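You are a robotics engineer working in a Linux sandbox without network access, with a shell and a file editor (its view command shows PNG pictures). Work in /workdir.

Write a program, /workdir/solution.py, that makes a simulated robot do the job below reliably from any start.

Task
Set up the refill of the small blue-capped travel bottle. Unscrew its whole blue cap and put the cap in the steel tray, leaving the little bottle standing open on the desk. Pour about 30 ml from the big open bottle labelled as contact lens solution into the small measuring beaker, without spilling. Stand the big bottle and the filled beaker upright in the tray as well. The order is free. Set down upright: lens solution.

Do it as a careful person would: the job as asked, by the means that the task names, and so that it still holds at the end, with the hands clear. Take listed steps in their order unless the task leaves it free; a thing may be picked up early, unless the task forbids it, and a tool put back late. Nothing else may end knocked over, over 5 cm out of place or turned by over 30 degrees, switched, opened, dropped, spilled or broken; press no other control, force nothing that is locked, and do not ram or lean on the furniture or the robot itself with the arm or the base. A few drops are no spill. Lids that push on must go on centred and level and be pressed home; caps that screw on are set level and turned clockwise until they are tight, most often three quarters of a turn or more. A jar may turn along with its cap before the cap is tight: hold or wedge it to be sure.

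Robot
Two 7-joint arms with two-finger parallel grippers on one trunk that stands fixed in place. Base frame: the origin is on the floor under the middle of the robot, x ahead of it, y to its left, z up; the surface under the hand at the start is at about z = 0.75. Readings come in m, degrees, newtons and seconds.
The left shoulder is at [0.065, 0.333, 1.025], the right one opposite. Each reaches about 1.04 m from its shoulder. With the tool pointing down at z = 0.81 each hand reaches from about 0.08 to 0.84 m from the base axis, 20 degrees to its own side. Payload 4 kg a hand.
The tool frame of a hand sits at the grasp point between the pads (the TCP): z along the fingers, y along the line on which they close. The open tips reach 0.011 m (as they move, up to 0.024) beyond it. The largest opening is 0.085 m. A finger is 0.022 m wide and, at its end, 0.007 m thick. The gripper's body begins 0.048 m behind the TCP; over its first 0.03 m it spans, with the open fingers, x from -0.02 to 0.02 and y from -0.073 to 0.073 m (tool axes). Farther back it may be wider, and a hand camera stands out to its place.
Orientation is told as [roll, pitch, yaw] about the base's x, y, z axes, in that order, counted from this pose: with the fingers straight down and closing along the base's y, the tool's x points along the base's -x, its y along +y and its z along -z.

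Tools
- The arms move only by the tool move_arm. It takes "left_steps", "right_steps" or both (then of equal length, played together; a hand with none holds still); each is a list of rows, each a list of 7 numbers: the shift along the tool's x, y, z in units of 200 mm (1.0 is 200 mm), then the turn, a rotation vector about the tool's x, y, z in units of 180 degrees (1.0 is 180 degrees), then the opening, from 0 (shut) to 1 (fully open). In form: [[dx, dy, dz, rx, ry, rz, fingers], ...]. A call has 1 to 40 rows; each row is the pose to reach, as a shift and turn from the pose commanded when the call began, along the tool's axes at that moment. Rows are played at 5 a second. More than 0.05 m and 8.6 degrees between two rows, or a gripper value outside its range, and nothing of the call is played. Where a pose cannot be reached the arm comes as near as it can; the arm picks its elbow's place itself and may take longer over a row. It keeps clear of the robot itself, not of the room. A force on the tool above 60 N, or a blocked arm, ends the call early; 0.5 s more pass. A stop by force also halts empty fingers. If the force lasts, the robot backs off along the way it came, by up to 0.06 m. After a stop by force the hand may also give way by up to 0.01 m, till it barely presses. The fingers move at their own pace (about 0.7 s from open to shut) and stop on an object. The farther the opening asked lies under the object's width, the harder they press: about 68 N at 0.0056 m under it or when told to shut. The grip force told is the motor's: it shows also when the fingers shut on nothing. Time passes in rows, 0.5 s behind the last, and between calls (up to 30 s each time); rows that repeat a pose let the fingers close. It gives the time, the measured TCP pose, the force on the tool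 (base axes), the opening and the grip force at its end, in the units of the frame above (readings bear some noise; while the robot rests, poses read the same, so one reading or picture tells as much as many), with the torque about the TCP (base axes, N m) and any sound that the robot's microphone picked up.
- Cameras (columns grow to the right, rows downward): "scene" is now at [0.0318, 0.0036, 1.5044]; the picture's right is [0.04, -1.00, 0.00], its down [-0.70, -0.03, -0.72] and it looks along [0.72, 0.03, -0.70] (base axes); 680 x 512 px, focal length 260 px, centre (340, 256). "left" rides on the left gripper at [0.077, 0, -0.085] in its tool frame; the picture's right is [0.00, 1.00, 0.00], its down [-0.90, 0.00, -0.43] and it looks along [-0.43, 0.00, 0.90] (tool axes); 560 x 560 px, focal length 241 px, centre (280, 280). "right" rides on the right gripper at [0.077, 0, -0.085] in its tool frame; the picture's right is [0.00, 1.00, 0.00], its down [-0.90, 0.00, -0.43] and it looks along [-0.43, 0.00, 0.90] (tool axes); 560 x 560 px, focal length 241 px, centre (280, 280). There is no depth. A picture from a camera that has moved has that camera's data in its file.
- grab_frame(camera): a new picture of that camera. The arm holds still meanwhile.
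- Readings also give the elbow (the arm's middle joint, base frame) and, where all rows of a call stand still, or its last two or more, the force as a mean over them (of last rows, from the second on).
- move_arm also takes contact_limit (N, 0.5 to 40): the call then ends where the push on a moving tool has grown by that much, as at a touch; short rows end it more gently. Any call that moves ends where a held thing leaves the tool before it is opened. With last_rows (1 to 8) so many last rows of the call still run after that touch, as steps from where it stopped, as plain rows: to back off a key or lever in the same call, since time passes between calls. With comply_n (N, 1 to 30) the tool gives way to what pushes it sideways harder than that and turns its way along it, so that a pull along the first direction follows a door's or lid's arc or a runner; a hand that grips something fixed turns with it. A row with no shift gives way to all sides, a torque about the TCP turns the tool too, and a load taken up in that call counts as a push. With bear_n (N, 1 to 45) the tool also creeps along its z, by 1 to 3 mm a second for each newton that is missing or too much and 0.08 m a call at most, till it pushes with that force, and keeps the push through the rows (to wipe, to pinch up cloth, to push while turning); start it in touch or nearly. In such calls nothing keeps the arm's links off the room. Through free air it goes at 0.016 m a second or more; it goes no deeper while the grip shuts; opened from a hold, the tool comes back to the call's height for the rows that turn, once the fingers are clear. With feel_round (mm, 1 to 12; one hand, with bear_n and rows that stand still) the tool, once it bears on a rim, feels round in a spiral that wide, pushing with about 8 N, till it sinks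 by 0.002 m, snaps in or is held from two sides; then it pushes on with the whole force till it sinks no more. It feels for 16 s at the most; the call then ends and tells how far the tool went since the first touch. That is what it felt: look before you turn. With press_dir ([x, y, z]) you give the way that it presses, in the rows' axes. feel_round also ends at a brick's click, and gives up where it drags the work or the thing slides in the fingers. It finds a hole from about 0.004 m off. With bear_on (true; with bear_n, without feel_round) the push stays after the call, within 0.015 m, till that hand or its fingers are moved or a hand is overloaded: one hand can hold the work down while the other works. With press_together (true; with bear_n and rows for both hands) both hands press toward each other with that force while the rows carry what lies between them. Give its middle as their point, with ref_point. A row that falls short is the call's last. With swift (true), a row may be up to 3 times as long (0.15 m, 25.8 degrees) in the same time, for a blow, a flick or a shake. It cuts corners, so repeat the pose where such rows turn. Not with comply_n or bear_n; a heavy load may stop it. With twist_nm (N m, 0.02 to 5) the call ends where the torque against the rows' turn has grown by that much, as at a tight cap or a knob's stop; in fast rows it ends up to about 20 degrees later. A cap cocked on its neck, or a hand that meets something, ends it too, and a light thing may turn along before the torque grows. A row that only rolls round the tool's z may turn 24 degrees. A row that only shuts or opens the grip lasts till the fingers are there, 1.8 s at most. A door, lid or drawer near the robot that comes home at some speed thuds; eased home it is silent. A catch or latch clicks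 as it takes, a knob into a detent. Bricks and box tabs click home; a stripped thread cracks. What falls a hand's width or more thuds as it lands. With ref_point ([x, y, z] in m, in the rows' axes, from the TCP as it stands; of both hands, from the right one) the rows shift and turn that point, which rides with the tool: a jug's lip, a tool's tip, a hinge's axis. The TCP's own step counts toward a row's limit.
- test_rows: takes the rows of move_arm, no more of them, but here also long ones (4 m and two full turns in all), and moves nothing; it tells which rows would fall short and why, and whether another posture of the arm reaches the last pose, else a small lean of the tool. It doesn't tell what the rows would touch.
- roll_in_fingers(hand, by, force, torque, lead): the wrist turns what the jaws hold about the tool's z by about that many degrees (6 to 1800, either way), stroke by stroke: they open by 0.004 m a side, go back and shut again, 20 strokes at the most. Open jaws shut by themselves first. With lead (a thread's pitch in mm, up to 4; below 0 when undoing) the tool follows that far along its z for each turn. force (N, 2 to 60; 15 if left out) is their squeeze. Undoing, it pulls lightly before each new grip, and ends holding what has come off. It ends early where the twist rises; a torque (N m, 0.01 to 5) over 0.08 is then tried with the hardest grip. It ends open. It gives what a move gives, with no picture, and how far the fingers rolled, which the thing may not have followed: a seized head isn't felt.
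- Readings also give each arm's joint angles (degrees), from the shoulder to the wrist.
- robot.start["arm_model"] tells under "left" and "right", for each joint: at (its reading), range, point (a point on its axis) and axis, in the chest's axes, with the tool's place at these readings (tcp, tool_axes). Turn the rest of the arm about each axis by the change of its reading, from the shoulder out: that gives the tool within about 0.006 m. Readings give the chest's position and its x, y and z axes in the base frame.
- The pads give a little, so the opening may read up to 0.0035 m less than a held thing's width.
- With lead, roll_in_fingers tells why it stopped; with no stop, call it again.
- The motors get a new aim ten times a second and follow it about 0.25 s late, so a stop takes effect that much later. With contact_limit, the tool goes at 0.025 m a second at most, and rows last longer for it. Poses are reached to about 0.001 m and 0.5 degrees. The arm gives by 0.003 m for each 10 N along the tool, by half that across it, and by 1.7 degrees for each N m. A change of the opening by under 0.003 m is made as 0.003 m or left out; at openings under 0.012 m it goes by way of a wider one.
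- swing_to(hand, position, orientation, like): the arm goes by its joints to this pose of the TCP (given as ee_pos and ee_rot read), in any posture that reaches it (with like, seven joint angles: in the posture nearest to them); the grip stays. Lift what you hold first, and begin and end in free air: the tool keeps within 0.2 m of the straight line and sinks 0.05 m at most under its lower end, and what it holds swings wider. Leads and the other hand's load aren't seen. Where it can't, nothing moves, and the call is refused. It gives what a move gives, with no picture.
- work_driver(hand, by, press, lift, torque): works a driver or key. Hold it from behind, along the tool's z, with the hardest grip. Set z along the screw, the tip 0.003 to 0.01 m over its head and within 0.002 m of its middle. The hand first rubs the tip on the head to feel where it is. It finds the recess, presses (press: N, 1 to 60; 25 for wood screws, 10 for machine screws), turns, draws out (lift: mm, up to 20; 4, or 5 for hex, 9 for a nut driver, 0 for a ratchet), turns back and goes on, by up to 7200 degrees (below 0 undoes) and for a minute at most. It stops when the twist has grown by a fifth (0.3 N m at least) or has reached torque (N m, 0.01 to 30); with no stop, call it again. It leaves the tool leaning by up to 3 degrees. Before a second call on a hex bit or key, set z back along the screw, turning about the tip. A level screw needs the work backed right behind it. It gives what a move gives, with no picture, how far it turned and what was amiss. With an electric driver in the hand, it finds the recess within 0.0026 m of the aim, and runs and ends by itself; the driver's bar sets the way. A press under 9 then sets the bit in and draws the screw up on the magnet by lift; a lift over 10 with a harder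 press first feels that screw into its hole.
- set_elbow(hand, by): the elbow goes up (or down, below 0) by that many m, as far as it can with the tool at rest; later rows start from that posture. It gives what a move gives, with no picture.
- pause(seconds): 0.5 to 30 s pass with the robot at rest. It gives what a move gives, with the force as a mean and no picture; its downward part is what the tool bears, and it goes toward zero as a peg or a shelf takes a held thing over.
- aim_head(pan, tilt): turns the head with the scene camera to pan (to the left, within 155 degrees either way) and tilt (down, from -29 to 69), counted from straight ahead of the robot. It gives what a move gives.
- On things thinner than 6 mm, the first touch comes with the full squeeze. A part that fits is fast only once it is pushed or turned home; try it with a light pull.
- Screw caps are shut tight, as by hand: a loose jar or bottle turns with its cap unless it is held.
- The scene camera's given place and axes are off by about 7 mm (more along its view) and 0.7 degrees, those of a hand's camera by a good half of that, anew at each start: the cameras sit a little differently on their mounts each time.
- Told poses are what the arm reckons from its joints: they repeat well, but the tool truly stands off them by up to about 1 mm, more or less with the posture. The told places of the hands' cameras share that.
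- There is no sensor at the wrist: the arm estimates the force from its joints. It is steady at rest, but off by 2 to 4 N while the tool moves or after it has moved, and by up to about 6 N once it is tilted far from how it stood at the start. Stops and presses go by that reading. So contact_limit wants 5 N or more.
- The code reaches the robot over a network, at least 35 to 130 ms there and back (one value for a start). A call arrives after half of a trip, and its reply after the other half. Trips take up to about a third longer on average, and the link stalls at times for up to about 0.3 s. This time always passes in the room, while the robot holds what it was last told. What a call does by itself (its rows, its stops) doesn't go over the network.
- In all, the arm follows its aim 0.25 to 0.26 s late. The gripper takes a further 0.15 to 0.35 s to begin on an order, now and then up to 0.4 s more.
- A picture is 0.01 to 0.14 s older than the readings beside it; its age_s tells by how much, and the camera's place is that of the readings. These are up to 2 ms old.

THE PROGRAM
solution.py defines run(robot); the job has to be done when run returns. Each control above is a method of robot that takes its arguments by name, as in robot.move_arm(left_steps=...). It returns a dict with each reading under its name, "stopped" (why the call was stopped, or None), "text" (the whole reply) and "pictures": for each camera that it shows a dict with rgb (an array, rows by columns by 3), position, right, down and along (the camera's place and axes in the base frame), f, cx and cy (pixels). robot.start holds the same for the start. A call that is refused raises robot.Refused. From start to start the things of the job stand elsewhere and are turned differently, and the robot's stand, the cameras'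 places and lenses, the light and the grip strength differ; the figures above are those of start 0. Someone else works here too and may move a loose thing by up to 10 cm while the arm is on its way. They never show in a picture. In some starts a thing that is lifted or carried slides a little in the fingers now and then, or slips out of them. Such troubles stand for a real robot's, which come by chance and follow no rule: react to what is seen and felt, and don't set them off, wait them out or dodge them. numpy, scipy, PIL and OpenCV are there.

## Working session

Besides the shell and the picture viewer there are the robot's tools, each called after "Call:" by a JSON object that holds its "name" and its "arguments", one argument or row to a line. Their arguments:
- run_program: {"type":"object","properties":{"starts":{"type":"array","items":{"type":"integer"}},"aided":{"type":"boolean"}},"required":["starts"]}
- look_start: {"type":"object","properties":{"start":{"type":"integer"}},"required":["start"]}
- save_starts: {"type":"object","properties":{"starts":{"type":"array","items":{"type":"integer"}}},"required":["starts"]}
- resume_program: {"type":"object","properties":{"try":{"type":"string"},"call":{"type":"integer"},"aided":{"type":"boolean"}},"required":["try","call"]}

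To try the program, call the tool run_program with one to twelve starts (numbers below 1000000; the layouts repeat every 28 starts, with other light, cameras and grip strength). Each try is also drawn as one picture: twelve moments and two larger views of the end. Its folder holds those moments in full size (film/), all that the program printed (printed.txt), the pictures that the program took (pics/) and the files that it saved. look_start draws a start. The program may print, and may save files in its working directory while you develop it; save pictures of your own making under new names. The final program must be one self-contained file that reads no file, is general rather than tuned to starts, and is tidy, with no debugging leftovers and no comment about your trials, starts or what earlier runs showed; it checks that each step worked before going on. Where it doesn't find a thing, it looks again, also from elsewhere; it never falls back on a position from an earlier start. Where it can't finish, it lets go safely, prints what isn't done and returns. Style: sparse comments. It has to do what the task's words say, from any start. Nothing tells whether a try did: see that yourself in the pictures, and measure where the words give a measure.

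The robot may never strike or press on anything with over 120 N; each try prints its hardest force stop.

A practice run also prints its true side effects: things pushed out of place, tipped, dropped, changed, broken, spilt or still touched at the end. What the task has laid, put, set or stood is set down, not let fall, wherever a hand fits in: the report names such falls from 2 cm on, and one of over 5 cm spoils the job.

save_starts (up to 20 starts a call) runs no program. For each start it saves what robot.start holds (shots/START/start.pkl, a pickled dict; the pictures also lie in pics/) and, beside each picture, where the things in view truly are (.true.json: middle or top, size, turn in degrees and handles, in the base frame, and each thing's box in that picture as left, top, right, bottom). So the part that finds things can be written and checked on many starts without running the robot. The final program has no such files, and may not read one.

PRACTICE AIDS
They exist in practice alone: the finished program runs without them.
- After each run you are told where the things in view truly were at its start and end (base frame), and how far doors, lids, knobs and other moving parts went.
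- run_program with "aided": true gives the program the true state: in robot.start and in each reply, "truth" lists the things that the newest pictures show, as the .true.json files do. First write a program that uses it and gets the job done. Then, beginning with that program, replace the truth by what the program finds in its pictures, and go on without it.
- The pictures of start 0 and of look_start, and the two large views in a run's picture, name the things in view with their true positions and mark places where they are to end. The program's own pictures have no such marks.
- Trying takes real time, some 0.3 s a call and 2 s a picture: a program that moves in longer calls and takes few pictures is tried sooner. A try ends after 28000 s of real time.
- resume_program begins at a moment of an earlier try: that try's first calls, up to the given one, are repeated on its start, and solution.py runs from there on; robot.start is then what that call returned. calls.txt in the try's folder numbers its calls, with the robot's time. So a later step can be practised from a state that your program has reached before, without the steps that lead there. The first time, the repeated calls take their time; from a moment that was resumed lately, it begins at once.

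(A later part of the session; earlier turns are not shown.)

Call:
{"name": "run_program", "arguments": {
  "starts": [28,31,33,35,42,46,48,50],
  "aided": true
}}

```text
start 28: the program ran to its end; ended at 511 s after 263 calls; force stops 0; side effects: none; picture: runs/015_start28/film.png
truly, at the start (base frame, m): blue-capped travel bottle middle [0.829, 0.208, 0.79], turned -80.0 degrees; steel tray top [0.47, 0.112, 0.753], turned -92.0 degrees; lens solution bottle middle [0.571, -0.085, 0.856], turned 100.0 degrees; measuring beaker middle [0.77, 0.393, 0.781], turned 45.0 degrees; steel tray middle [0.47, 0.112, 0.759], turned -90.0 degrees
truly, at the end (base frame, m): blue-capped travel bottle middle [0.821, 0.209, 0.79], turned -84.0 degrees; steel tray top [0.47, 0.112, 0.753], turned -92.0 degrees; lens solution bottle middle [0.492, 0.043, 0.86], turned 89.0 degrees; measuring beaker middle [0.453, 0.189, 0.785], turned 75.0 degrees; steel tray middle [0.47, 0.112, 0.759], turned -90.0 degrees; blue flip lid middle [0.428, 0.022, 0.776], turned to -0.0 degrees (shut 0.0, open 150.0); bottle cap middle [0.429, 0.022, 0.764], turned -111.0 degrees; funnel middle [0.65, 0.529, 0.781], turned -50.0 degrees
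truly, parts that move: blue flip lid turns from 0 (shut) to 150 (open) degrees: -0 at the start, -0 to -0 on the way, -0 at the end; pink flip lid turns from 0 (shut) to 150 (open) degrees: -0 at the start, -0 to -0 on the way, -0 at the end; pump head slides from 0 (shut) to 13 (open) mm: -0 at the start, -0 to -0 on the way, -0 at the end
Trouble: the beaker is not where it was
The beaker holds 29 ml.

start 31: the program ran to its end; ended at 539 s after 269 calls; force stops 0; side effects: none; picture: runs/015_start31/film.png
truly, at the start (base frame, m): blue-capped travel bottle middle [0.879, 0.148, 0.79], turned -80.0 degrees; steel tray top [0.52, 0.052, 0.753], turned -92.0 degrees; lens solution bottle middle [0.632, -0.23, 0.856], turned 43.0 degrees; measuring beaker middle [0.812, 0.03, 0.781], turned 61.0 degrees; steel tray middle [0.52, 0.052, 0.759], turned -90.0 degrees
truly, at the end (base frame, m): blue-capped travel bottle middle [0.878, 0.149, 0.79], turned -79.0 degrees; steel tray top [0.52, 0.052, 0.753], turned -92.0 degrees; lens solution bottle middle [0.544, -0.008, 0.86], turned 90.0 degrees; measuring beaker middle [0.5, 0.131, 0.785], turned 1.0 degrees; steel tray middle [0.52, 0.052, 0.759], turned -90.0 degrees; blue flip lid middle [0.477, -0.036, 0.776], turned to -0.0 degrees (shut 0.0, open 150.0); bottle cap middle [0.477, -0.036, 0.764], turned -108.0 degrees
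truly, parts that move: blue flip lid turns from 0 (shut) to 150 (open) degrees: -0 at the start, -0 to 2.4 on the way, -0 at the end; pump head slides from 0 (shut) to 13 (open) mm: -0 at the start, -0 to -0 on the way, -0 at the end; pink flip lid turns from 0 (shut) to 150 (open) degrees: -0 at the start, -0 to -0 on the way, -0 at the end
Trouble: the beaker is not where it was
The beaker holds 34 ml.

start 33: the program ran to its end; ended at 494 s after 240 calls; force stops 0; side effects: none; picture: runs/015_start33/film.png
truly, at the start (base frame, m): blue-capped travel bottle middle [0.829, -0.005, 0.79], turned -80.0 degrees; steel tray top [0.47, -0.1, 0.753], turned -92.0 degrees; lens solution bottle middle [0.79, -0.204, 0.856], turned -151.0 degrees; measuring beaker middle [0.774, -0.069, 0.781], turned 128.0 degrees; steel tray middle [0.47, -0.1, 0.759], turned -90.0 degrees
truly, at the end (base frame, m): blue-capped travel bottle middle [0.828, -0.004, 0.79], turned -82.0 degrees; steel tray top [0.47, -0.1, 0.753], turned -92.0 degrees; lens solution bottle middle [0.492, -0.168, 0.86], turned -102.0 degrees; measuring beaker middle [0.451, -0.027, 0.785], turned 96.0 degrees; steel tray middle [0.47, -0.1, 0.759], turned -90.0 degrees; blue flip lid middle [0.425, -0.15, 0.776], turned to -0.0 degrees (shut 0.0, open 150.0); bottle cap middle [0.425, -0.15, 0.764], turned -141.0 degrees; pump head middle [0.729, -0.034, 0.764], slid to -0.0 (shut 0.0, open 0.013); screw pump middle [0.709, -0.166, 0.767], turned -9.0 degrees
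truly, parts that move: blue flip lid turns from 0 (shut) to 150 (open) degrees: -0 at the start, -0 to -0 on the way, -0 at the end; pump head slides from 0 (shut) to 13 (open) mm: -0 at the start, -0 to -0 on the way, -0 at the end
The beaker holds 31 ml.

start 35: the program ran to its end; ended at 471 s after 242 calls; force stops 0; side effects: none; picture: runs/015_start35/film.png
truly, at the start (base frame, m): blue-capped travel bottle middle [0.829, 0.128, 0.79], turned -80.0 degrees; steel tray top [0.47, 0.033, 0.753], turned -92.0 degrees; lens solution bottle middle [0.692, -0.118, 0.856], turned -71.0 degrees; measuring beaker middle [0.632, 0.179, 0.781], turned -32.0 degrees; steel tray middle [0.47, 0.033, 0.759], turned -90.0 degrees
truly, at the end (base frame, m): blue-capped travel bottle middle [0.828, 0.129, 0.79], turned -82.0 degrees; steel tray top [0.47, 0.033, 0.753], turned -92.0 degrees; lens solution bottle middle [0.49, -0.025, 0.86], turned -90.0 degrees; measuring beaker middle [0.451, 0.113, 0.785], turned -31.0 degrees; steel tray middle [0.47, 0.033, 0.759], turned -90.0 degrees; blue flip lid middle [0.422, -0.057, 0.776], turned to -0.0 degrees (shut 0.0, open 150.0)
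truly, parts that move: blue flip lid turns from 0 (shut) to 150 (open) degrees: -0 at the start, -0 to -0 on the way, -0 at the end; pump head slides from 0 (shut) to 13 (open) mm: -0 at the start, -0 to -0 on the way, -0 at the end; pink flip lid turns from 0 (shut) to 150 (open) degrees: -0 at the start, -0 to -0 on the way, -0 at the end
The beaker holds 30 ml.

start 42: the program ran to its end; ended at 497 s after 243 calls; force stops 0; side effects: none; picture: runs/015_start42/film.png
truly, at the start (base frame, m): blue-capped travel bottle middle [0.944, 0.045, 0.79], turned -80.0 degrees; steel tray top [0.585, -0.05, 0.753], turned -92.0 degrees; lens solution bottle middle [0.94, -0.141, 0.856], turned 103.0 degrees; measuring beaker middle [0.798, -0.087, 0.781], turned 84.0 degrees; steel tray middle [0.585, -0.05, 0.759], turned -90.0 degrees
truly, at the end (base frame, m): blue-capped travel bottle middle [0.945, 0.045, 0.79], turned -80.0 degrees; steel tray top [0.585, -0.05, 0.753], turned -92.0 degrees; lens solution bottle middle [0.607, -0.111, 0.86], turned 90.0 degrees; measuring beaker middle [0.565, 0.032, 0.785], turned 85.0 degrees; steel tray middle [0.585, -0.05, 0.759], turned -90.0 degrees; blue flip lid middle [0.544, -0.094, 0.776], turned to -0.0 degrees (shut 0.0, open 150.0); bottle cap middle [0.544, -0.094, 0.764], turned -50.0 degrees; pump head middle [0.752, 0.019, 0.764], slid to -0.0 (shut 0.0, open 0.013); screw pump middle [0.778, -0.112, 0.767], turned -168.0 degrees
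truly, parts that move: pump head slides from 0 (shut) to 13 (open) mm: -0 at the start, -0 to -0 on the way, -0 at the end; blue flip lid turns from 0 (shut) to 150 (open) degrees: -0 at the start, -0 to 1.7 on the way, -0 at the end
The beaker holds 31 ml.

start 46: the program ran to its end; ended at 322 s after 160 calls; force stops 0; side effects: none; picture: runs/015_start46/film.png
truly, at the start (base frame, m): blue-capped travel bottle middle [0.798, 0.11, 0.79], turned -85.0 degrees; steel tray top [0.447, 0.0, 0.753], turned -92.0 degrees; lens solution bottle middle [0.705, -0.106, 0.856], turned 118.0 degrees; measuring beaker middle [0.716, 0.32, 0.781], turned 85.0 degrees; steel tray middle [0.447, 0.0, 0.759], turned -90.0 degrees
truly, at the end (base frame, m): blue-capped travel bottle middle [0.797, 0.112, 0.79], turned -86.0 degrees; steel tray top [0.447, 0.0, 0.753], turned -92.0 degrees; lens solution bottle middle [0.478, -0.061, 0.86], turned 94.0 degrees; measuring beaker middle [0.716, 0.32, 0.781], turned 85.0 degrees; funnel middle [0.7, 0.579, 0.781], turned -50.0 degrees; screw pump middle [0.857, 0.153, 0.764], turned -36.0 degrees; pink flip lid middle [0.915, 0.7, 0.837], turned to -0.0 degrees (shut 0.0, open 150.0)
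truly, parts that move: blue flip lid turns from 0 (shut) to 150 (open) degrees: -0 at the start, -0 to 0.3 on the way, -0 at the end; pump head slides from 0 (shut) to 13 (open) mm: -0 at the start, -0 to -0 on the way, -0 at the end; pink flip lid turns from 0 (shut) to 150 (open) degrees: -0 at the start, -0 to -0 on the way, -0 at the end
Not done: stand the little bottle on its spot
Not done: stand the beaker in the tray
Not done: pour 30 ml
The beaker holds 0 ml.

start 48: the program ran to its end; ended at 658 s after 357 calls; force stops 0; side effects: travel tipped; travel was pushed out of place; picture: runs/015_start48/film.png
truly, at the start (base frame, m): blue-capped travel bottle middle [0.879, 0.228, 0.79], turned -80.0 degrees; steel tray top [0.52, 0.132, 0.753], turned -92.0 degrees; lens solution bottle middle [0.658, 0.165, 0.856], turned 119.0 degrees; measuring beaker middle [0.807, 0.121, 0.781], turned 163.0 degrees; steel tray middle [0.52, 0.132, 0.759], turned -90.0 degrees
truly, at the end (base frame, m): blue-capped travel bottle middle [0.799, 0.296, 0.764], turned 76.0 degrees; steel tray top [0.52, 0.132, 0.753], turned -92.0 degrees; lens solution bottle middle [0.548, 0.056, 0.86], turned 87.0 degrees; measuring beaker middle [0.501, 0.208, 0.785], turned 134.0 degrees; steel tray middle [0.52, 0.132, 0.759], turned -90.0 degrees; blue flip lid middle [0.482, 0.088, 0.776], turned to -0.0 degrees (shut 0.0, open 150.0); bottle cap middle [0.482, 0.088, 0.764], turned -136.0 degrees; funnel middle [0.7, 0.529, 0.781], turned -50.0 degrees
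truly, parts that move: blue flip lid turns from 0 (shut) to 150 (open) degrees: -0 at the start, -0 to 0.7 on the way, -0 at the end; pump head slides from 0 (shut) to 13 (open) mm: -0 at the start, -0 to -0 on the way, -0 at the end; pink flip lid turns from 0 (shut) to 150 (open) degrees: -0 at the start, -0 to -0 on the way, -0 at the end
Trouble: the left hand did not get there (stopped in row 7 (left hand): the held thing left the tool; the commanded pose is now the measured one)
Trouble: the vial is not where it was
Trouble: the vial is not where it was
Trouble: the vial is not where it was
Trouble: the vial is not where it was
Trouble: the left hand did not get there (stopped in row 4 (left hand): the held thing left the tool; the commanded pose is now the measured one)
Trouble: the bottle has slid in the fingers
Not done: stand the little bottle on its spot
The beaker holds 30 ml.

start 50: the program ran to its end; ended at 493 s after 243 calls; force stops 0; side effects: none; picture: runs/015_start50/film.png
truly, at the start (base frame, m): blue-capped travel bottle middle [0.83, -0.079, 0.79], turned -80.0 degrees; steel tray top [0.47, -0.176, 0.753], turned -92.0 degrees; lens solution bottle middle [0.861, -0.201, 0.856], turned 146.0 degrees; measuring beaker middle [0.517, 0.129, 0.781], turned 32.0 degrees; steel tray middle [0.47, -0.176, 0.759], turned -90.0 degrees; screw pump middle [0.776, -0.227, 0.767], turned 172.0 degrees
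truly, at the end (base frame, m): blue-capped travel bottle middle [0.829, -0.077, 0.79], turned -80.0 degrees; steel tray top [0.47, -0.176, 0.753], turned -92.0 degrees; lens solution bottle middle [0.491, -0.24, 0.86], turned 92.0 degrees; measuring beaker middle [0.448, -0.101, 0.785], turned 31.0 degrees; blue flip lid middle [0.512, -0.086, 0.776], turned to -0.0 degrees (shut 0.0, open 150.0); bottle cap middle [0.511, -0.086, 0.764], turned 72.0 degrees; steel tray middle [0.47, -0.176, 0.759], turned -90.0 degrees
truly, parts that move: blue flip lid turns from 0 (shut) to 150 (open) degrees: -0 at the start, -0 to -0 on the way, -0 at the end; pump head slides from 0 (shut) to 13 (open) mm: -0 at the start, -0 to -0 on the way, -0 at the end; pink flip lid turns from 0 (shut) to 150 (open) degrees: -0 at the start, -0 to -0 on the way, -0 at the end
The beaker holds 31 ml.
```

```bash
cd /workdir; cut -c1-190 runs/015_start46/log.txt | grep -v "^ \[" | tail -75
```

```text
[0 l 12s] [1 r 12s] [2 l 12s] [3 r 12s] [4 s 12s] tray 3 [[ 0.448 -0.004  0.75  90.599]
find bottle None [  0.708  -0.106   0.75  116.714] [0.784 0.876 0.667] 0.83
find beaker None [0.716 0.32  0.75  0.   ] [1.012 0.913 0.707] 0.962
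find travel None [0.799 0.111 0.75  0.   ] [1.031 1.014 0.951] 1.022
  plan unscrew the cap left c2.9 cl0.017 az-41 dip19 lift0.046
DO uncap travel
[5 l 54s]   look travel [-0.002  0.001  0.   ] 1.138
[6 l 55s]   look travel [ 0.001 -0.001  0.   ] 1.101
grip travel 0.027 58.8 [-1.3, 1.3, -1.5]
[7 l 60s]   hold travel [-1.352  0.25  -0.856] 1.135 1.036
[8 l 61s]   hold travel [-1.043  0.25  -1.492] 1.149 1.048
[9 l 64s]   hold travel [-1.36   0.25  -1.647] 1.12 1.019
[10 l 66s]   hold travel [-1.686  0.25  -2.592] 1.059 0.959
[11 l 68s]   hold travel [-1.36   0.25  -1.647] 1.143 1.043
[12 l 70s]   hold travel [-1.36   0.25  -1.647] 1.092 0.993
[13 l 72s]   hold travel [-1.67   0.375 -1.011] 1.102 1.001
[14 l 86s]   hold travel [-1.352  0.375 -0.856] 1.101 1.001
[15 r 86s]   cap seen [ 1.  1. -0.] 0.961
stroke 0.025 [ 0.207 -0.881  0.67 ] [-0.8, -1.3, -1.7] [0.28, -0.34, -0.04] [ 0.45  -0.032  0.796]
stroke 0.024 [ 0.507 -0.581  1.17 ] [1.1, -4.6, 0.5] [0.7, -0.36, -0.1] [ 0.45  -0.032  0.796]
stroke 0.022 [0.507 0.319 1.17 ] [-0.8, -0.9, -1.4] [0.21, -0.38, 0.0] [ 0.45  -0.032  0.796]
stroke 0.025 [-0.193  0.519  2.17 ] [3.1, 0.4, -0.9] [0.1, -0.16, -0.03] [ 0.449 -0.032  0.797]
stroke 0.023 [ 0.507 -0.281  2.47 ] [2.0, 0.0, -0.4] [0.19, -0.27, -0.03] [ 0.45  -0.032  0.796]
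stroke 0.023 [ 0.307 -0.581  3.37 ] [1.4, -0.7, -0.4] [0.23, -0.32, -0.16] [ 0.45  -0.032  0.796]
  pull 2.6 0.023
stroke 0.025 [-0.193  0.119  4.07 ] [-0.9, -1.5, -0.4] [0.46, -0.15, 0.02] [ 0.45  -0.032  0.796]
  pull 2.7 0.025
stroke 0.023 [ 0.107 -0.281  4.37 ] [-0.8, -0.2, -0.9] [0.0, -0.22, -0.01] [ 0.45  -0.032  0.796]
  pull 0.4 0.023
off? None 0.023
[16 s 154s]   tray check 0.545 0.545
cap down 1.247 0.019
down stopped in row 7 (right hand): the force on the tool changed by as muc [0.001 0.001 0.003] [-0.4, -0.9, -0.6] 0.023
[17 r 176s]   look cap [-0.004  0.     0.   ] 0.714
[18 l 192s] [19 l 194s] [20 l 196s] [21 l 198s] [22 l 200s] down stopped in row 6 (left hand): the force on the tool changed by as much [0.    0.001 0.005] [-2.6, 0.1, -1.4] 0.027
[23 l 207s]   look vial [-0.001  0.003  0.   ] 0.918
[24 l 220s] [25 r 220s] [26 s 220s] tray 3 [[ 0.454 -0.004  0.75  90.599]
find bottle 0.008 [  0.708  -0.106   0.75  115.616] [0.805 0.845 0.672] 0.825
find beaker 0.008 [0.716 0.32  0.75  0.   ] [1.057 0.914 0.74 ] 0.986
find vial 0.008 [0.796 0.114 0.75  0.   ] [0.621 0.423 0.417] 0.522
find vial None [0.742 0.349 0.75  0.   ] [0.441 0.729 0.511] 0.62
find cap 0.008 [ 0.408 -0.091  0.753  0.   ] [0.751 0.012 0.742] 0.746
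[27 l 228s] [28 r 232s] [29 s 234s] find vial 0.008 [0.798 0.113 0.75  0.   ] [0.536 0.817 0.366] 0.677
  plan stand the big bottle in the tray left c0.8 cl0.035 az-34 dip58 lift0.046
DO put bottle
[30 l 257s]   look bottle [-0.003  0.     0.   ] 0.728
[31 l 258s]   look bottle [0. 0. 0.] 0.43
[32 r 258s] [33 s 258s] find bottle 0.008 [  0.708  -0.104   0.75  117.037] [0.87 0.71] 0.79
grip neck 0.025 56.7 [-2.4, 0.1, 3.1]
[34 l 264s]   hold bottle [-2.941 -0.375  6.122] 0.709 0.605
[35 l 266s]   hold bottle [-6.624 -0.5    8.242] 0.628 0.583
[36 s 266s]   tray check 0.916 0.916
[37 l 269s]   hold bottle [-7.711 -0.375  9.037] 0.577 0.43
[38 l 272s]   hold bottle [-8.108 -0.375  9.673] 0.412 0.303
[39 s 272s]   tray check 0.798 0.798
down stopped in row 6 (left hand): the force on the tool changed by as much [-0.     0.     0.005] [-0.7, -0.2, 0.2] 0.025
[40 l 280s]   look bottle [0.004 0.002 0.   ] 0.295
[41 r 280s] [42 s 280s] find bottle 0.008 [ 0.481 -0.06   0.753 89.666] [0.533 0.527] 0.53
[43 l 289s] [44 r 289s] [45 s 289s] tray 3 [[ 0.455 -0.003  0.75  90.599]
find bottle 0.008 [ 0.481 -0.062  0.753 91.799] [0.735 0.556 0.587] 0.661
find beaker 0.008 [0.716 0.32  0.75  0.   ] [1.059 0.913 0.725] 0.986
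find vial 0.008 [0.797 0.114 0.75  0.   ] [0.654 0.46  0.42 ] 0.557
find vial None [0.749 0.336 0.75  0.   ] [0.344 0.732 0.611] 0.672
find cap 0.008 [ 0.409 -0.091  0.753  0.   ] [0.732 0.011 0.849] 0.791
[46 l 319s] 
```

View /workdir/runs/015_start48/film.png

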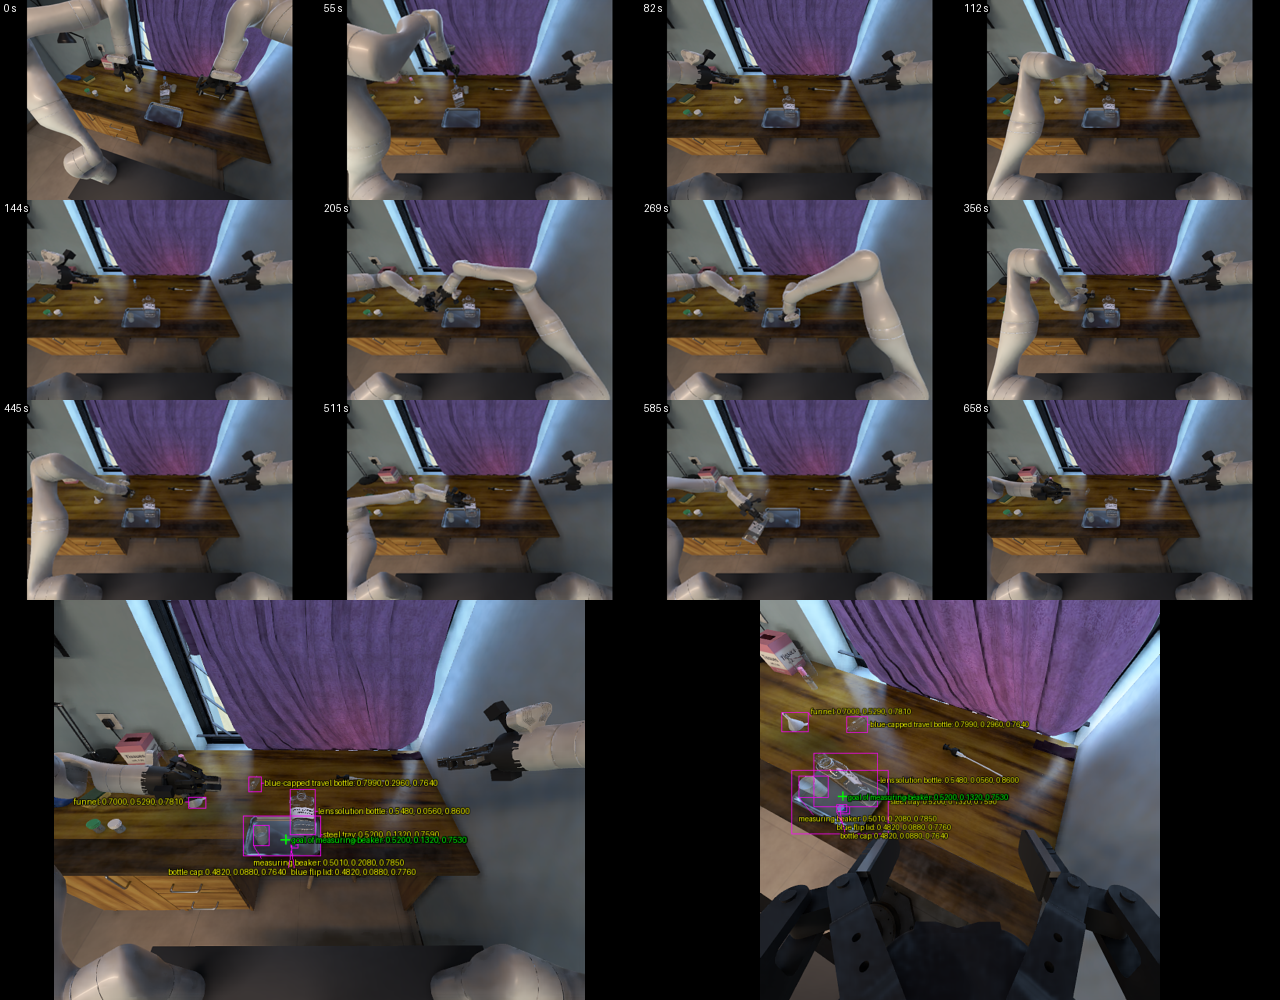

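```bash
cd /workdir; ls; ls runs | tail -20; wc -l src/*.py dev/*.py; cat build.sh
```

```text
__pycache__
build.sh
dev
mont.py
pics
runs
shots
solution.py
src
src_old
start0
tab.py
v
014_start52
014_start53
014_start54
014_start55
014_start60
014_start62
014_start64
014_start65
014_start68
014_start69
014_start75
014_start76
015_start28
015_start31
015_start33
015_start35
015_start42
015_start46
015_start48
015_start50
   440 src/a_core.py
   438 src/b_see.py
   208 src/c_plan.py
   311 src/d_job.py
    66 dev/b_aided.py
    75 dev/base0.py
    14 dev/cal.py
    32 dev/cal2.py
    30 dev/data.py
    21 dev/e1.py
    35 dev/e2.py
    24 dev/e3.py
    27 dev/e4.py
    14 dev/e5.py
    10 dev/e6.py
    16 dev/explore1.py
    26 dev/f1.py
    19 dev/g1.py
    19 dev/g2.py
    14 dev/g3.py
    31 dev/h1.py
    11 dev/h2.py
    27 dev/hooks.py
    25 dev/k1.py
    67 dev/kin.py
    77 dev/mock.py
    12 dev/o1.py
    23 dev/o2.py
    13 dev/ov.py
    10 dev/pk.py
    10 dev/pv.py
    12 dev/r1.py
    13 dev/r2.py
    15 dev/r3.py
    20 dev/replay.py
    17 dev/room.py
    17 dev/s1.py
    22 dev/s2.py
    16 dev/side.py
     9 dev/t1.py
     7 dev/truths.py
    22 dev/v2.py
    86 dev/vis.py
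    17 dev/viz.py
  2418 total
#!/bin/bash
cd /workdir
if [ "$1" = dev ]; then cat src/a_core.py src/b_see.py src/c_plan.py src/d_job.py dev/hooks.py $2 > solution.py
else cat src/a_core.py src/b_see.py src/c_plan.py src/d_job.py | grep -v "note(" > solution.py; fi
python3 -m py_compile solution.py && wc -l solution.py
```

```bash
cd /workdir; cat src/a_core.py
```

```text
"""Sets up the refill of the travel bottle: cap off, 30 ml into the beaker, all into the tray."""
import collections
import itertools
import warnings

import cv2
import numpy as np
from scipy import ndimage, optimize
from scipy.spatial.transform import Rotation

DESK = 0.75
TRAY_FLOOR = DESK + 0.003
FULL_GAP = 0.085
TRAVEL_HEIGHT = 1.06
UP = np.array([0.0, 0.0, 1.0])
TOOL_DOWN = np.diag([-1.0, 1.0, -1.0])
HAND_CAMERA = np.array([0.077, 0.0, -0.085])
REST = np.array([-26.0, -12.0, 1.0, 116.0, -50.0, 52.0, 76.0])

# Hulls as upright cylinders: (shift along the thing's long side, radius, top).
# The travel bottle is called vial once its cap is off.
HULLS = {
    "bottle": [(-0.02, 0.025, 0.172), (0.02, 0.025, 0.172), (0.0, 0.02, 0.184), (0.0, 0.014, 0.212)],
    "beaker": [(0.0, 0.025, 0.062)],
    "travel": [(0.0, 0.014, 0.09)],
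    "vial": [(0.0, 0.014, 0.08)],
    "cap": [(0.0, 0.014, 0.026)],
}


class Trouble(Exception):
    """A step did not work."""


def vec(*values):
    return np.array(values, float)


def heading(az):
    return vec(np.cos(np.radians(az)), np.sin(np.radians(az)), 0.0)


def bearing(v):
    return float(np.degrees(np.arctan2(v[1], v[0])))


def wrap(angle, period=360.0):
    return (angle + period / 2) % period - period / 2


def turn(axis, degrees):
    return Rotation.from_rotvec(np.asarray(axis, float) * np.radians(degrees)).as_matrix()


def aim(az, dip):
    """Tool axes for fingers that point along az and dip under the level, with the camera on top."""
    c, s, h = np.cos(np.radians(dip)), np.sin(np.radians(dip)), heading(az)
    return np.column_stack([h * s + UP * c, vec(h[1], -h[0], 0.0), h * c - UP * s])


def backed(pose, back=0.0, up=0.0):
    return pose[0] - pose[1][:, 2] * back + UP * up, pose[1]


def raised(pose, height=TRAVEL_HEIGHT):
    return backed(pose, up=max(0.0, height - pose[0][2]))


def step_between(start, goal):
    """The shift and the rotation vector from one pose to another, in the axes of the first."""
    return (goal[0] - start[0]) @ start[1], Rotation.from_matrix(start[1].T @ goal[1]).as_rotvec()


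def between(start, goal, stride, twist):
    """Evenly spaced poses after start and up to goal."""
    (p, R), (shift, spin) = start, step_between(start, goal)
    n = int(max(np.linalg.norm(shift) / stride, np.degrees(np.linalg.norm(spin)) / twist)) + 1
    return [(p + R @ shift * k / n, R @ Rotation.from_rotvec(spin * k / n).as_matrix()) for k in range(1, n + 1)]


class Thing:
    """An upright thing: the middle of its foot and the bearing of its long side."""

    def __init__(self, kind, foot, yaw=0.0):
        self.kind, self.foot, self.yaw = kind, np.array(foot, float), float(yaw)
        self.height = HULLS[kind][-1][2]

    def cylinders(self):
        return [(*(self.foot + heading(self.yaw) * shift)[:2], radius, self.foot[2] + top)
                for shift, radius, top in HULLS[self.kind]]

    def balls(self):
        out = []
        for shift, radius, top in HULLS[self.kind]:
            low = radius if shift or len(HULLS[self.kind]) == 1 else top - radius
            for z in np.linspace(low, top - radius, 1 + int(np.ceil(abs(top - radius - low) / 0.035))):
                out.append((*(self.foot + heading(self.yaw) * shift + UP * z), radius))
        return np.array(out)


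def hand_balls(gap):
    """Balls (x, y, z, radius) round fingers, gripper, cameras and wrist, in the tool frame."""
    half = gap / 2
    paired = [(0.005, half + 0.004, 0.01, 0.007), (-0.005, half + 0.004, 0.01, 0.007),
              (0, half + 0.006, -0.01, 0.012), (0, half + 0.011, -0.035, 0.016),
              (0, 0.04 + 0.24 * gap, -0.05, 0.013), (0, 0.046 + 0.1 * gap, -0.078, 0.017),
              (0, 0.02, -0.078, 0.024), (0.058, 0.022, -0.16, 0.028)]
    middle = [(0.082, 0, -0.097, 0.022), (0, 0, -0.115, 0.04), (0, 0, -0.16, 0.047),
              (0, 0, -0.21, 0.048), (0, 0, -0.26, 0.05), (0, 0, -0.31, 0.075)]
    return np.array(paired + [(x, -y, z, r) for x, y, z, r in paired] + middle)


def placed(balls, p, R):
    """Balls given in the tool frame, for a batch of tool poses."""
    centres = p[:, None] + balls[..., :3] @ R.transpose(0, 2, 1)
    return np.concatenate([centres, np.broadcast_to(balls[..., 3:], centres.shape[:2] + (1,))], 2)


def in_tool(balls, pose):
    return np.column_stack([(balls[:, :3] - pose[0]) @ pose[1], balls[:, 3]])


class Chain:
    """Kinematics of one arm, for batches of joint angles in degrees."""

    def __init__(self, model, chest):
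        self.at = np.array(model["at"])
        self.low, self.high = np.array(model["range"]).T
        self.point = np.array(model["point"]) + chest
        self.axis = np.array(model["axis"]) / np.linalg.norm(model["axis"], axis=1)[:, None]
        self.tcp = np.array(model["tcp"]) + chest
        self.tool = Rotation.from_matrix(np.array(model["tool_axes"]).T).as_matrix()
        self.cross = np.cross(np.eye(3), self.axis[:, None])
        tcp, self.upright, points, axes = (v[0] for v in self.forward(np.zeros((1, 7))))
        self.signs = np.sign(axes.sum(1))
        self.shoulder = points[1]
        self.upper, self.fore, self.wrist = np.diff([points[1, 2], points[3, 2], points[5, 2], tcp[2]])

    def forward(self, Q):
        a = np.radians(Q - self.at)[..., None, None]
        turns = np.eye(3) + np.sin(a) * self.cross + (1 - np.cos(a)) * (self.cross @ self.cross)
        R, t, points, axes = np.tile(np.eye(3), (len(Q), 1, 1)), np.zeros((len(Q), 3)), [], []
        for i in range(7):
            points.append(R @ self.point[i] + t)
            axes.append(R @ self.axis[i])
            R = R @ turns[:, i]
            t = points[-1] - R @ self.point[i]
        return R @ self.tcp + t, R @ self.tool, np.stack(points, 1), np.stack(axes, 1)

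    def follow(self, Q, p, R, rounds=2):
        """The least joint motion to a nearby pose, as the arm makes it; also the error left."""
        for k in range(rounds + 1):
            now, axes_now, points, axes = self.forward(Q)
            E = R @ axes_now.transpose(0, 2, 1)
            miss = np.concatenate([p - now, (E[:, [2, 0, 1], [1, 2, 0]] - E[:, [1, 2, 0], [2, 0, 1]]) / 2], 1)
            if k == rounds:
                return Q, np.linalg.norm(miss * [1, 1, 1, 0.2, 0.2, 0.2], axis=1)
            J = np.concatenate([np.cross(axes, now[:, None] - points), axes], 2)
            Q = Q + np.degrees(J @ np.linalg.solve(J.transpose(0, 2, 1) @ J + 1e-4 * np.eye(6), miss[..., None]))[..., 0]

    def postures(self, p, R):
        """Joint angles that reach each pose, for a fan of elbow places, and the poses' numbers."""
        swivels = np.radians(np.arange(-80, 81, 20))
        index, swivel = np.repeat(np.arange(len(p)), len(swivels)), np.tile(swivels, len(p))[:, None]
        p, R = p[index], R[index]
        reach = p - R[:, :, 2] * self.wrist - self.shoulder
        far = np.linalg.norm(reach, axis=1, keepdims=True)
        line = reach / far
        side = np.cross(UP, line)
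        side /= np.linalg.norm(side, axis=1, keepdims=True)
        out = np.cross(line, side) * np.cos(swivel) + side * np.sin(swivel)
        cos = np.clip((self.upper ** 2 + far ** 2 - self.fore ** 2) / (2 * self.upper * far), -0.999, 0.999)
        upper = line * cos + out * np.sqrt(1 - cos ** 2)
        fold = line * np.sqrt(1 - cos ** 2) - out * cos
        bend = np.arccos(np.clip((far ** 2 - self.upper ** 2 - self.fore ** 2) / (2 * self.upper * self.fore), -1, 1))
        first = Rotation.from_matrix(np.stack([fold, np.cross(upper, fold), upper], 2))
        rest = (first * Rotation.from_rotvec(bend * [0, 1, 0])).inv() * Rotation.from_matrix(R @ self.upright.T)
        with warnings.catch_warnings():
            warnings.simplefilter("ignore")
            Q = np.column_stack([first.as_euler("ZYZ", True), np.degrees(bend), rest.as_euler("ZYZ", True)])
        for joints in (slice(0, 3), slice(4, 7)):
            other = Q.copy()
            other[:, joints] = Q[:, joints] * [1, -1, 1] + [180, 0, 180]
            Q, index, p, R = (np.concatenate(v) for v in ((Q, other), (index, index), (p, p), (R, R)))
        Q = wrap(Q) * self.signs
        keep = (self.slack(Q) > 0) & (np.abs(Q[:, 0]) < 115) & (np.abs(Q[:, 2]) < 135)
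        Q, miss = self.follow(Q[keep], p[keep], R[keep], 4)
        good = (miss < 0.001) & (self.slack(Q) > 3)
        return Q[good], index[keep][good]

    def slack(self, Q):
        return np.minimum(np.minimum(Q - self.low, self.high - Q).min(1), Q[:, 3] - 10)

    def balls(self, Q, gap):
        p, R, points, _ = self.forward(Q)
        links = [(3, 5, 0.7, 0.052), (3, 5, 0.35, 0.055), (3, 5, 0.0, 0.085), (1, 3, 0.7, 0.06), (1, 3, 0.4, 0.06)]
        arm = [np.column_stack([points[:, a] + (points[:, b] - points[:, a]) * t, np.full(len(Q), r)])
               for a, b, t, r in links]
        return np.concatenate([placed(hand_balls(gap), p, R), np.stack(arm, 1)], 1)


class Relief:
    """Distances to the walls and to what lies about, from a map of heights over the desk."""

    def __init__(self, grid, heights):
        self.origin, self.step = grid[0, 0], 2 * (grid[1, 0, 0] - grid[0, 0, 0])
        heights = ndimage.maximum_filter(heights, 2)[::2, ::2, None]
        self.field = np.float32(ndimage.distance_transform_edt(np.arange(0, 0.36, self.step) >= heights, self.step))

    def distance(self, points):
        cells = np.clip(np.int32((points - self.origin) / self.step + 0.5), 0, np.array(self.field.shape) - 1)
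        return self.field[cells[..., 0], cells[..., 1], cells[..., 2]]


class Room:
    """What an arm has to keep clear of: the trunk, a relief, upright cylinders and the balls of the other arm."""

    def __init__(self, relief, cylinders, other):
        self.relief, self.cylinders, self.other = relief, cylinders, other

    def clearance(self, balls, desk=True):
        x, y, z, r = np.moveaxis(balls.astype(np.float32), -1, 0)
        room = np.minimum(self.relief.distance(balls[..., :3]), np.maximum(x - 0.16, z - 0.92))
        room = np.minimum(room, np.hypot(x, y) - 0.15)
        if desk:
            room = np.minimum(room, z - DESK + 0.015)
        for cx, cy, radius, top in self.cylinders:
            near = z - r < top + 0.05
            aside, above = np.hypot(x[near] - cx, y[near] - cy) - radius, z[near] - top
            away = np.where((aside > 0) & (above > 0), np.hypot(aside, above), np.maximum(aside, above))
            room[near] = np.minimum(room[near], away)
        box = [(v.min() - 0.15, v.max() + 0.15) for v in (x, y, z)]
        for *centre, radius in self.other:
            if all(low < c < high for c, (low, high) in zip(centre, box)):
                away = np.sqrt((x - centre[0]) ** 2 + (y - centre[1]) ** 2 + (z - centre[2]) ** 2)
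                room = np.minimum(room, away - radius - 0.005)
        return (room - r).min(-1)


class Route:
    """Poses that a hand passes in straight lines, what they cost, and notes for whoever walks them."""

    def __init__(self, poses, cost=0.0, load=None, **notes):
        self.poses, self.cost, self.load = poses, cost, load
        self.__dict__.update(notes)


class Hold:
    """A thing in the fingers: its place in the tool frame, how far off that it is seen, and the way it came."""

    def __init__(self, thing, grasp, opening):
        self.thing, self.opening, self.trail = thing, opening, [grasp]
        self.foot, self.axes = (thing.foot - grasp[0]) @ grasp[1], grasp[1].T @ turn(UP, thing.yaw)
        self.balls, self.offset, self.first_offset = in_tool(thing.balls(), grasp), np.zeros(3), np.zeros(3)

    def corrected(self, pose):
        return pose[0] - pose[1] @ self.offset, pose[1]


def crowding(clearance):
    return 6.0 * np.clip(1 - clearance / 0.03, 0, None) ** 2


def straining(slack):
    return 2.0 * np.clip(1 - slack / 20.0, 0, None) ** 2


class Hand:
    """One arm: its readings, its moves and the choice among routes."""

    def __init__(self, robot, readings, name):
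        self.robot, self.readings, self.name = robot, readings, name
        self.chain = Chain(readings["arm_model"][name], np.array(readings["chest position"]))
        self.opening = min(self.gap, FULL_GAP)
        self.hold = None

    @property
    def gap(self):
        return self.readings[self.name + "_finger_gap"]

    @property
    def joints(self):
        return np.array(self.readings[self.name + "_joint angles"])

    @property
    def pose(self):
        axes = Rotation.from_euler("xyz", self.readings[self.name + "_ee_rot"], degrees=True).as_matrix()
        return np.array(self.readings[self.name + "_ee_pos"]), axes @ TOOL_DOWN

    def balls(self):
        balls = self.chain.balls(self.joints[None], self.gap)[0]
        if not self.hold:
            return balls
        p, R = self.pose
        return np.concatenate([balls, placed(self.hold.balls, p[None], R[None])[0]])

    def play(self, steps, **options):
        """Plays (shift, rotation vector) steps in the tool's axes; returns why it stopped early, or None."""
        rows = [[*map(float, shift / 0.2), *map(float, spin / np.pi), self.opening / FULL_GAP] for shift, spin in steps]
        self.readings.update(self.robot.move_arm(**{self.name + "_steps": rows}, **options))
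        return self.readings["stopped"]

    def move(self, poses, stride=0.03, twist=6.0, linger=0, **options):
        """Goes through the poses in straight lines; returns why it stopped early, or None."""
        at = self.pose
        rows = [row for leg in zip([at] + poses, poses) for row in between(*leg, stride, twist)] + poses[-1:] * linger
        while rows:
            steps = (step_between(at, row) for row in rows[:40])
            steps = list(itertools.takewhile(lambda step: np.linalg.norm(step[1]) < 2.8, steps))
            if self.play(steps, **options):
                return self.readings["stopped"]
            at, rows = rows[len(steps) - 1], rows[len(steps):]
        return None

    def trace(self, start, rows):
        """Plays the poses as they lie from start, beginning wherever the tool was last told to be."""
        if self.play([step_between(start, row) for row in rows]):
            raise Trouble(f"the {self.name} hand was stopped: {self.readings['stopped']}")

    def go(self, poses, **options):
        """Like move, but a stop or a missed goal is a trouble."""
        stopped = self.move(poses, **options)
        if not stopped and self.misses(poses[-1]) > 0.0015:
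            stopped = self.move(poses[-1:], linger=1)
        if stopped or self.misses(poses[-1]) > 0.008:
            raise Trouble(f"the {self.name} hand did not get there ({stopped or 'out of reach'})")

    def misses(self, pose):
        shift, spin = step_between(self.pose, pose)
        return max(np.linalg.norm(shift), 0.1 * np.linalg.norm(spin))

    def fingers(self, opening):
        self.opening = min(max(opening, 0.0), FULL_GAP)
        self.play([(np.zeros(3), np.zeros(3))] * 2)

    def swing(self, goal):
        """Goes along the straight line in joint space, in parts short enough to stay on it."""
        start = self.joints
        parts = int(np.ceil((np.abs(goal - start) * [1, 1, 1, 1, 0.8, 0.8, 0.4]).max() / 50 + 1e-6))
        for k in range(1, parts + 1):
            joints = start + (goal - start) * k / parts
            p, R, _, _ = self.chain.forward(joints[None])
            with warnings.catch_warnings():
                warnings.simplefilter("ignore")
                angles = Rotation.from_matrix(R[0] @ TOOL_DOWN).as_euler("xyz", degrees=True)
            try:
                self.readings.update(self.robot.swing_to(hand=self.name, position=p[0].tolist(),
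                                                         orientation=angles.tolist(), like=joints.tolist()))
            except self.robot.Refused as refusal:
                if k == parts:
                    raise Trouble(f"the {self.name} arm could not swing: {refusal}")
                continue
            if self.readings["stopped"]:
                raise Trouble(f"the {self.name} arm was stopped: {self.readings['stopped']}")

    def swing_clearance(self, start, goals, room):
        steps = np.linspace(0.08, 1, 13)
        return np.min([room.clearance(self.chain.balls(start + (goals - start) * t, FULL_GAP)) for t in steps], 0)

    def reach(self, goal, room):
        """Swings to these joint angles, by a detour where the straight line is not clear."""
        start = self.joints
        if np.abs(goal - start).max() < 2:
            return
        detours = np.random.default_rng(0).normal(size=(400, 7)) * np.linspace(0, 45, 400)[:, None]
        vias = np.clip((start + goal) / 2 + detours, self.chain.low + 8, self.chain.high - 8)
        clear = np.minimum(self.swing_clearance(start, vias, room), self.swing_clearance(goal, vias, room))
        ends = room.clearance(self.chain.balls(np.array([start, goal]), FULL_GAP)).min()
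        best = np.argmin(np.abs(detours).max(1) / 30 + 100 * np.clip(min(ends, 0.04) - clear, 0, None))
        if clear[best] < min(ends - 0.005, 0.005):
            raise Trouble(f"there is no free way for the {self.name} arm")
        for joints in [vias[best]] * bool(best) + [goal]:
            self.swing(joints)

    def rank(self, routes, legs, start=None):
        """The routes that can be walked, the best first, each with the joint angles along it.

        legs gives (room, finger gap, loaded) for the way to each pose. Without start, the posture at the
        first pose is chosen too.
        """
        p = np.array([[pose[0] for pose in route.poses] for route in routes])
        R = np.array([[pose[1] for pose in route.poses] for route in routes])
        loads = np.array([route.load for route in routes]) if routes[0].load is not None else None
        if start is None:
            Q, which = self.chain.postures(p[:, 0], R[:, 0])
        else:
            Q, which = np.tile(start, (len(routes), 1)), np.arange(len(routes))
        trail = Q[:, None]
        clear, slack, effort = np.full(len(Q), 1.0), np.full(len(Q), 90.0), np.zeros(len(Q))
        for leg, (room, gap, loaded) in enumerate(legs):
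            before = max(leg - 1, 0)
            spins = Rotation.from_matrix(R[:, before].transpose(0, 2, 1) @ R[:, leg]).as_rotvec()
            shifts = p[:, leg] - p[:, before]
            n = int(max(np.linalg.norm(shifts, axis=1).max() / 0.04, np.linalg.norm(spins, axis=1).max() / 0.2)) + 1
            for t in np.arange(1, n + 1) / n:
                if not len(Q):
                    return []
                at = (p[:, before] + shifts * t)[which]
                axes = (R[:, before] @ Rotation.from_rotvec(spins * t).as_matrix())[which]
                new, miss = self.chain.follow(Q, at, axes)
                jump = np.abs(new - Q).max(1)
                clear = np.minimum(clear, room.clearance(self.chain.balls(new, gap)))
                if loaded:
                    clear = np.minimum(clear, room.clearance(placed(loads[which], at, axes), desk=False))
                slack = np.minimum(slack, self.chain.slack(new))
                effort += jump / 400 + np.clip(jump - 15, 0, None) / 10
                alive = (miss < 0.003) & (clear > 0.002) & (slack > 3) & (jump < 35)
                Q, which, trail, clear, slack, effort = (v[alive] for v in (new, which, trail, clear, slack, effort))
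            trail = np.concatenate([trail, Q[:, None]], 1)
        cost = np.array([route.cost for route in routes])[which] + crowding(clear) + straining(slack) + effort
        if start is None:
            cost += np.abs(trail[:, 0] - self.joints).max(1) / 400
        return [Route(**{**routes[which[k]].__dict__, "cost": cost[k], "joints": trail[k, 1:], "clear": clear[k],
                         "hand": self}) for k in np.argsort(cost)[:300]]

    def choose(self, routes, legs, swing_room=None):
        """The cheapest route, or None. With swing_room the arm may first swing to any posture."""
        bound = np.zeros(len(routes))
        for leg, (room, gap, _) in enumerate(legs):
            poses = np.array([np.append(route.poses[leg][0], route.poses[leg][1]) for route in routes])
            _, first, inverse = np.unique(poses.round(4), axis=0, return_index=True, return_inverse=True)
            Q, which = self.chain.postures(poses[first, :3], poses[first, 3:].reshape(-1, 3, 3))
            least = np.full(len(first), np.inf)
            if len(Q):
                clear = room.clearance(self.chain.balls(Q, gap))
                np.minimum.at(least, which, np.where(clear > 0, crowding(clear) + straining(self.chain.slack(Q)), np.inf))
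            bound = np.maximum(bound, least[inverse.ravel()])
        bound += [route.cost for route in routes]
        order, best = [k for k in np.argsort(bound, kind="stable") if np.isfinite(bound[k])], None
        for at in range(0, min(len(order), 1500), 50):
            if best and best.cost < bound[order[at]] + 1.5 + at / 150:
                break
            ranked = self.rank([routes[k] for k in order[at:at + 50]], legs, None if swing_room else self.joints)
            if ranked and swing_room:
                clear = self.swing_clearance(self.joints, np.array([route.joints[0] for route in ranked]), swing_room)
                for route, room_left in zip(ranked, clear):
                    route.cost += crowding(room_left - 0.01)
                ranked = [route for route, room_left in zip(ranked, clear) if room_left > 0.01]
            best = min(ranked + [best] * bool(best), key=lambda route: route.cost, default=None)
        return best
```

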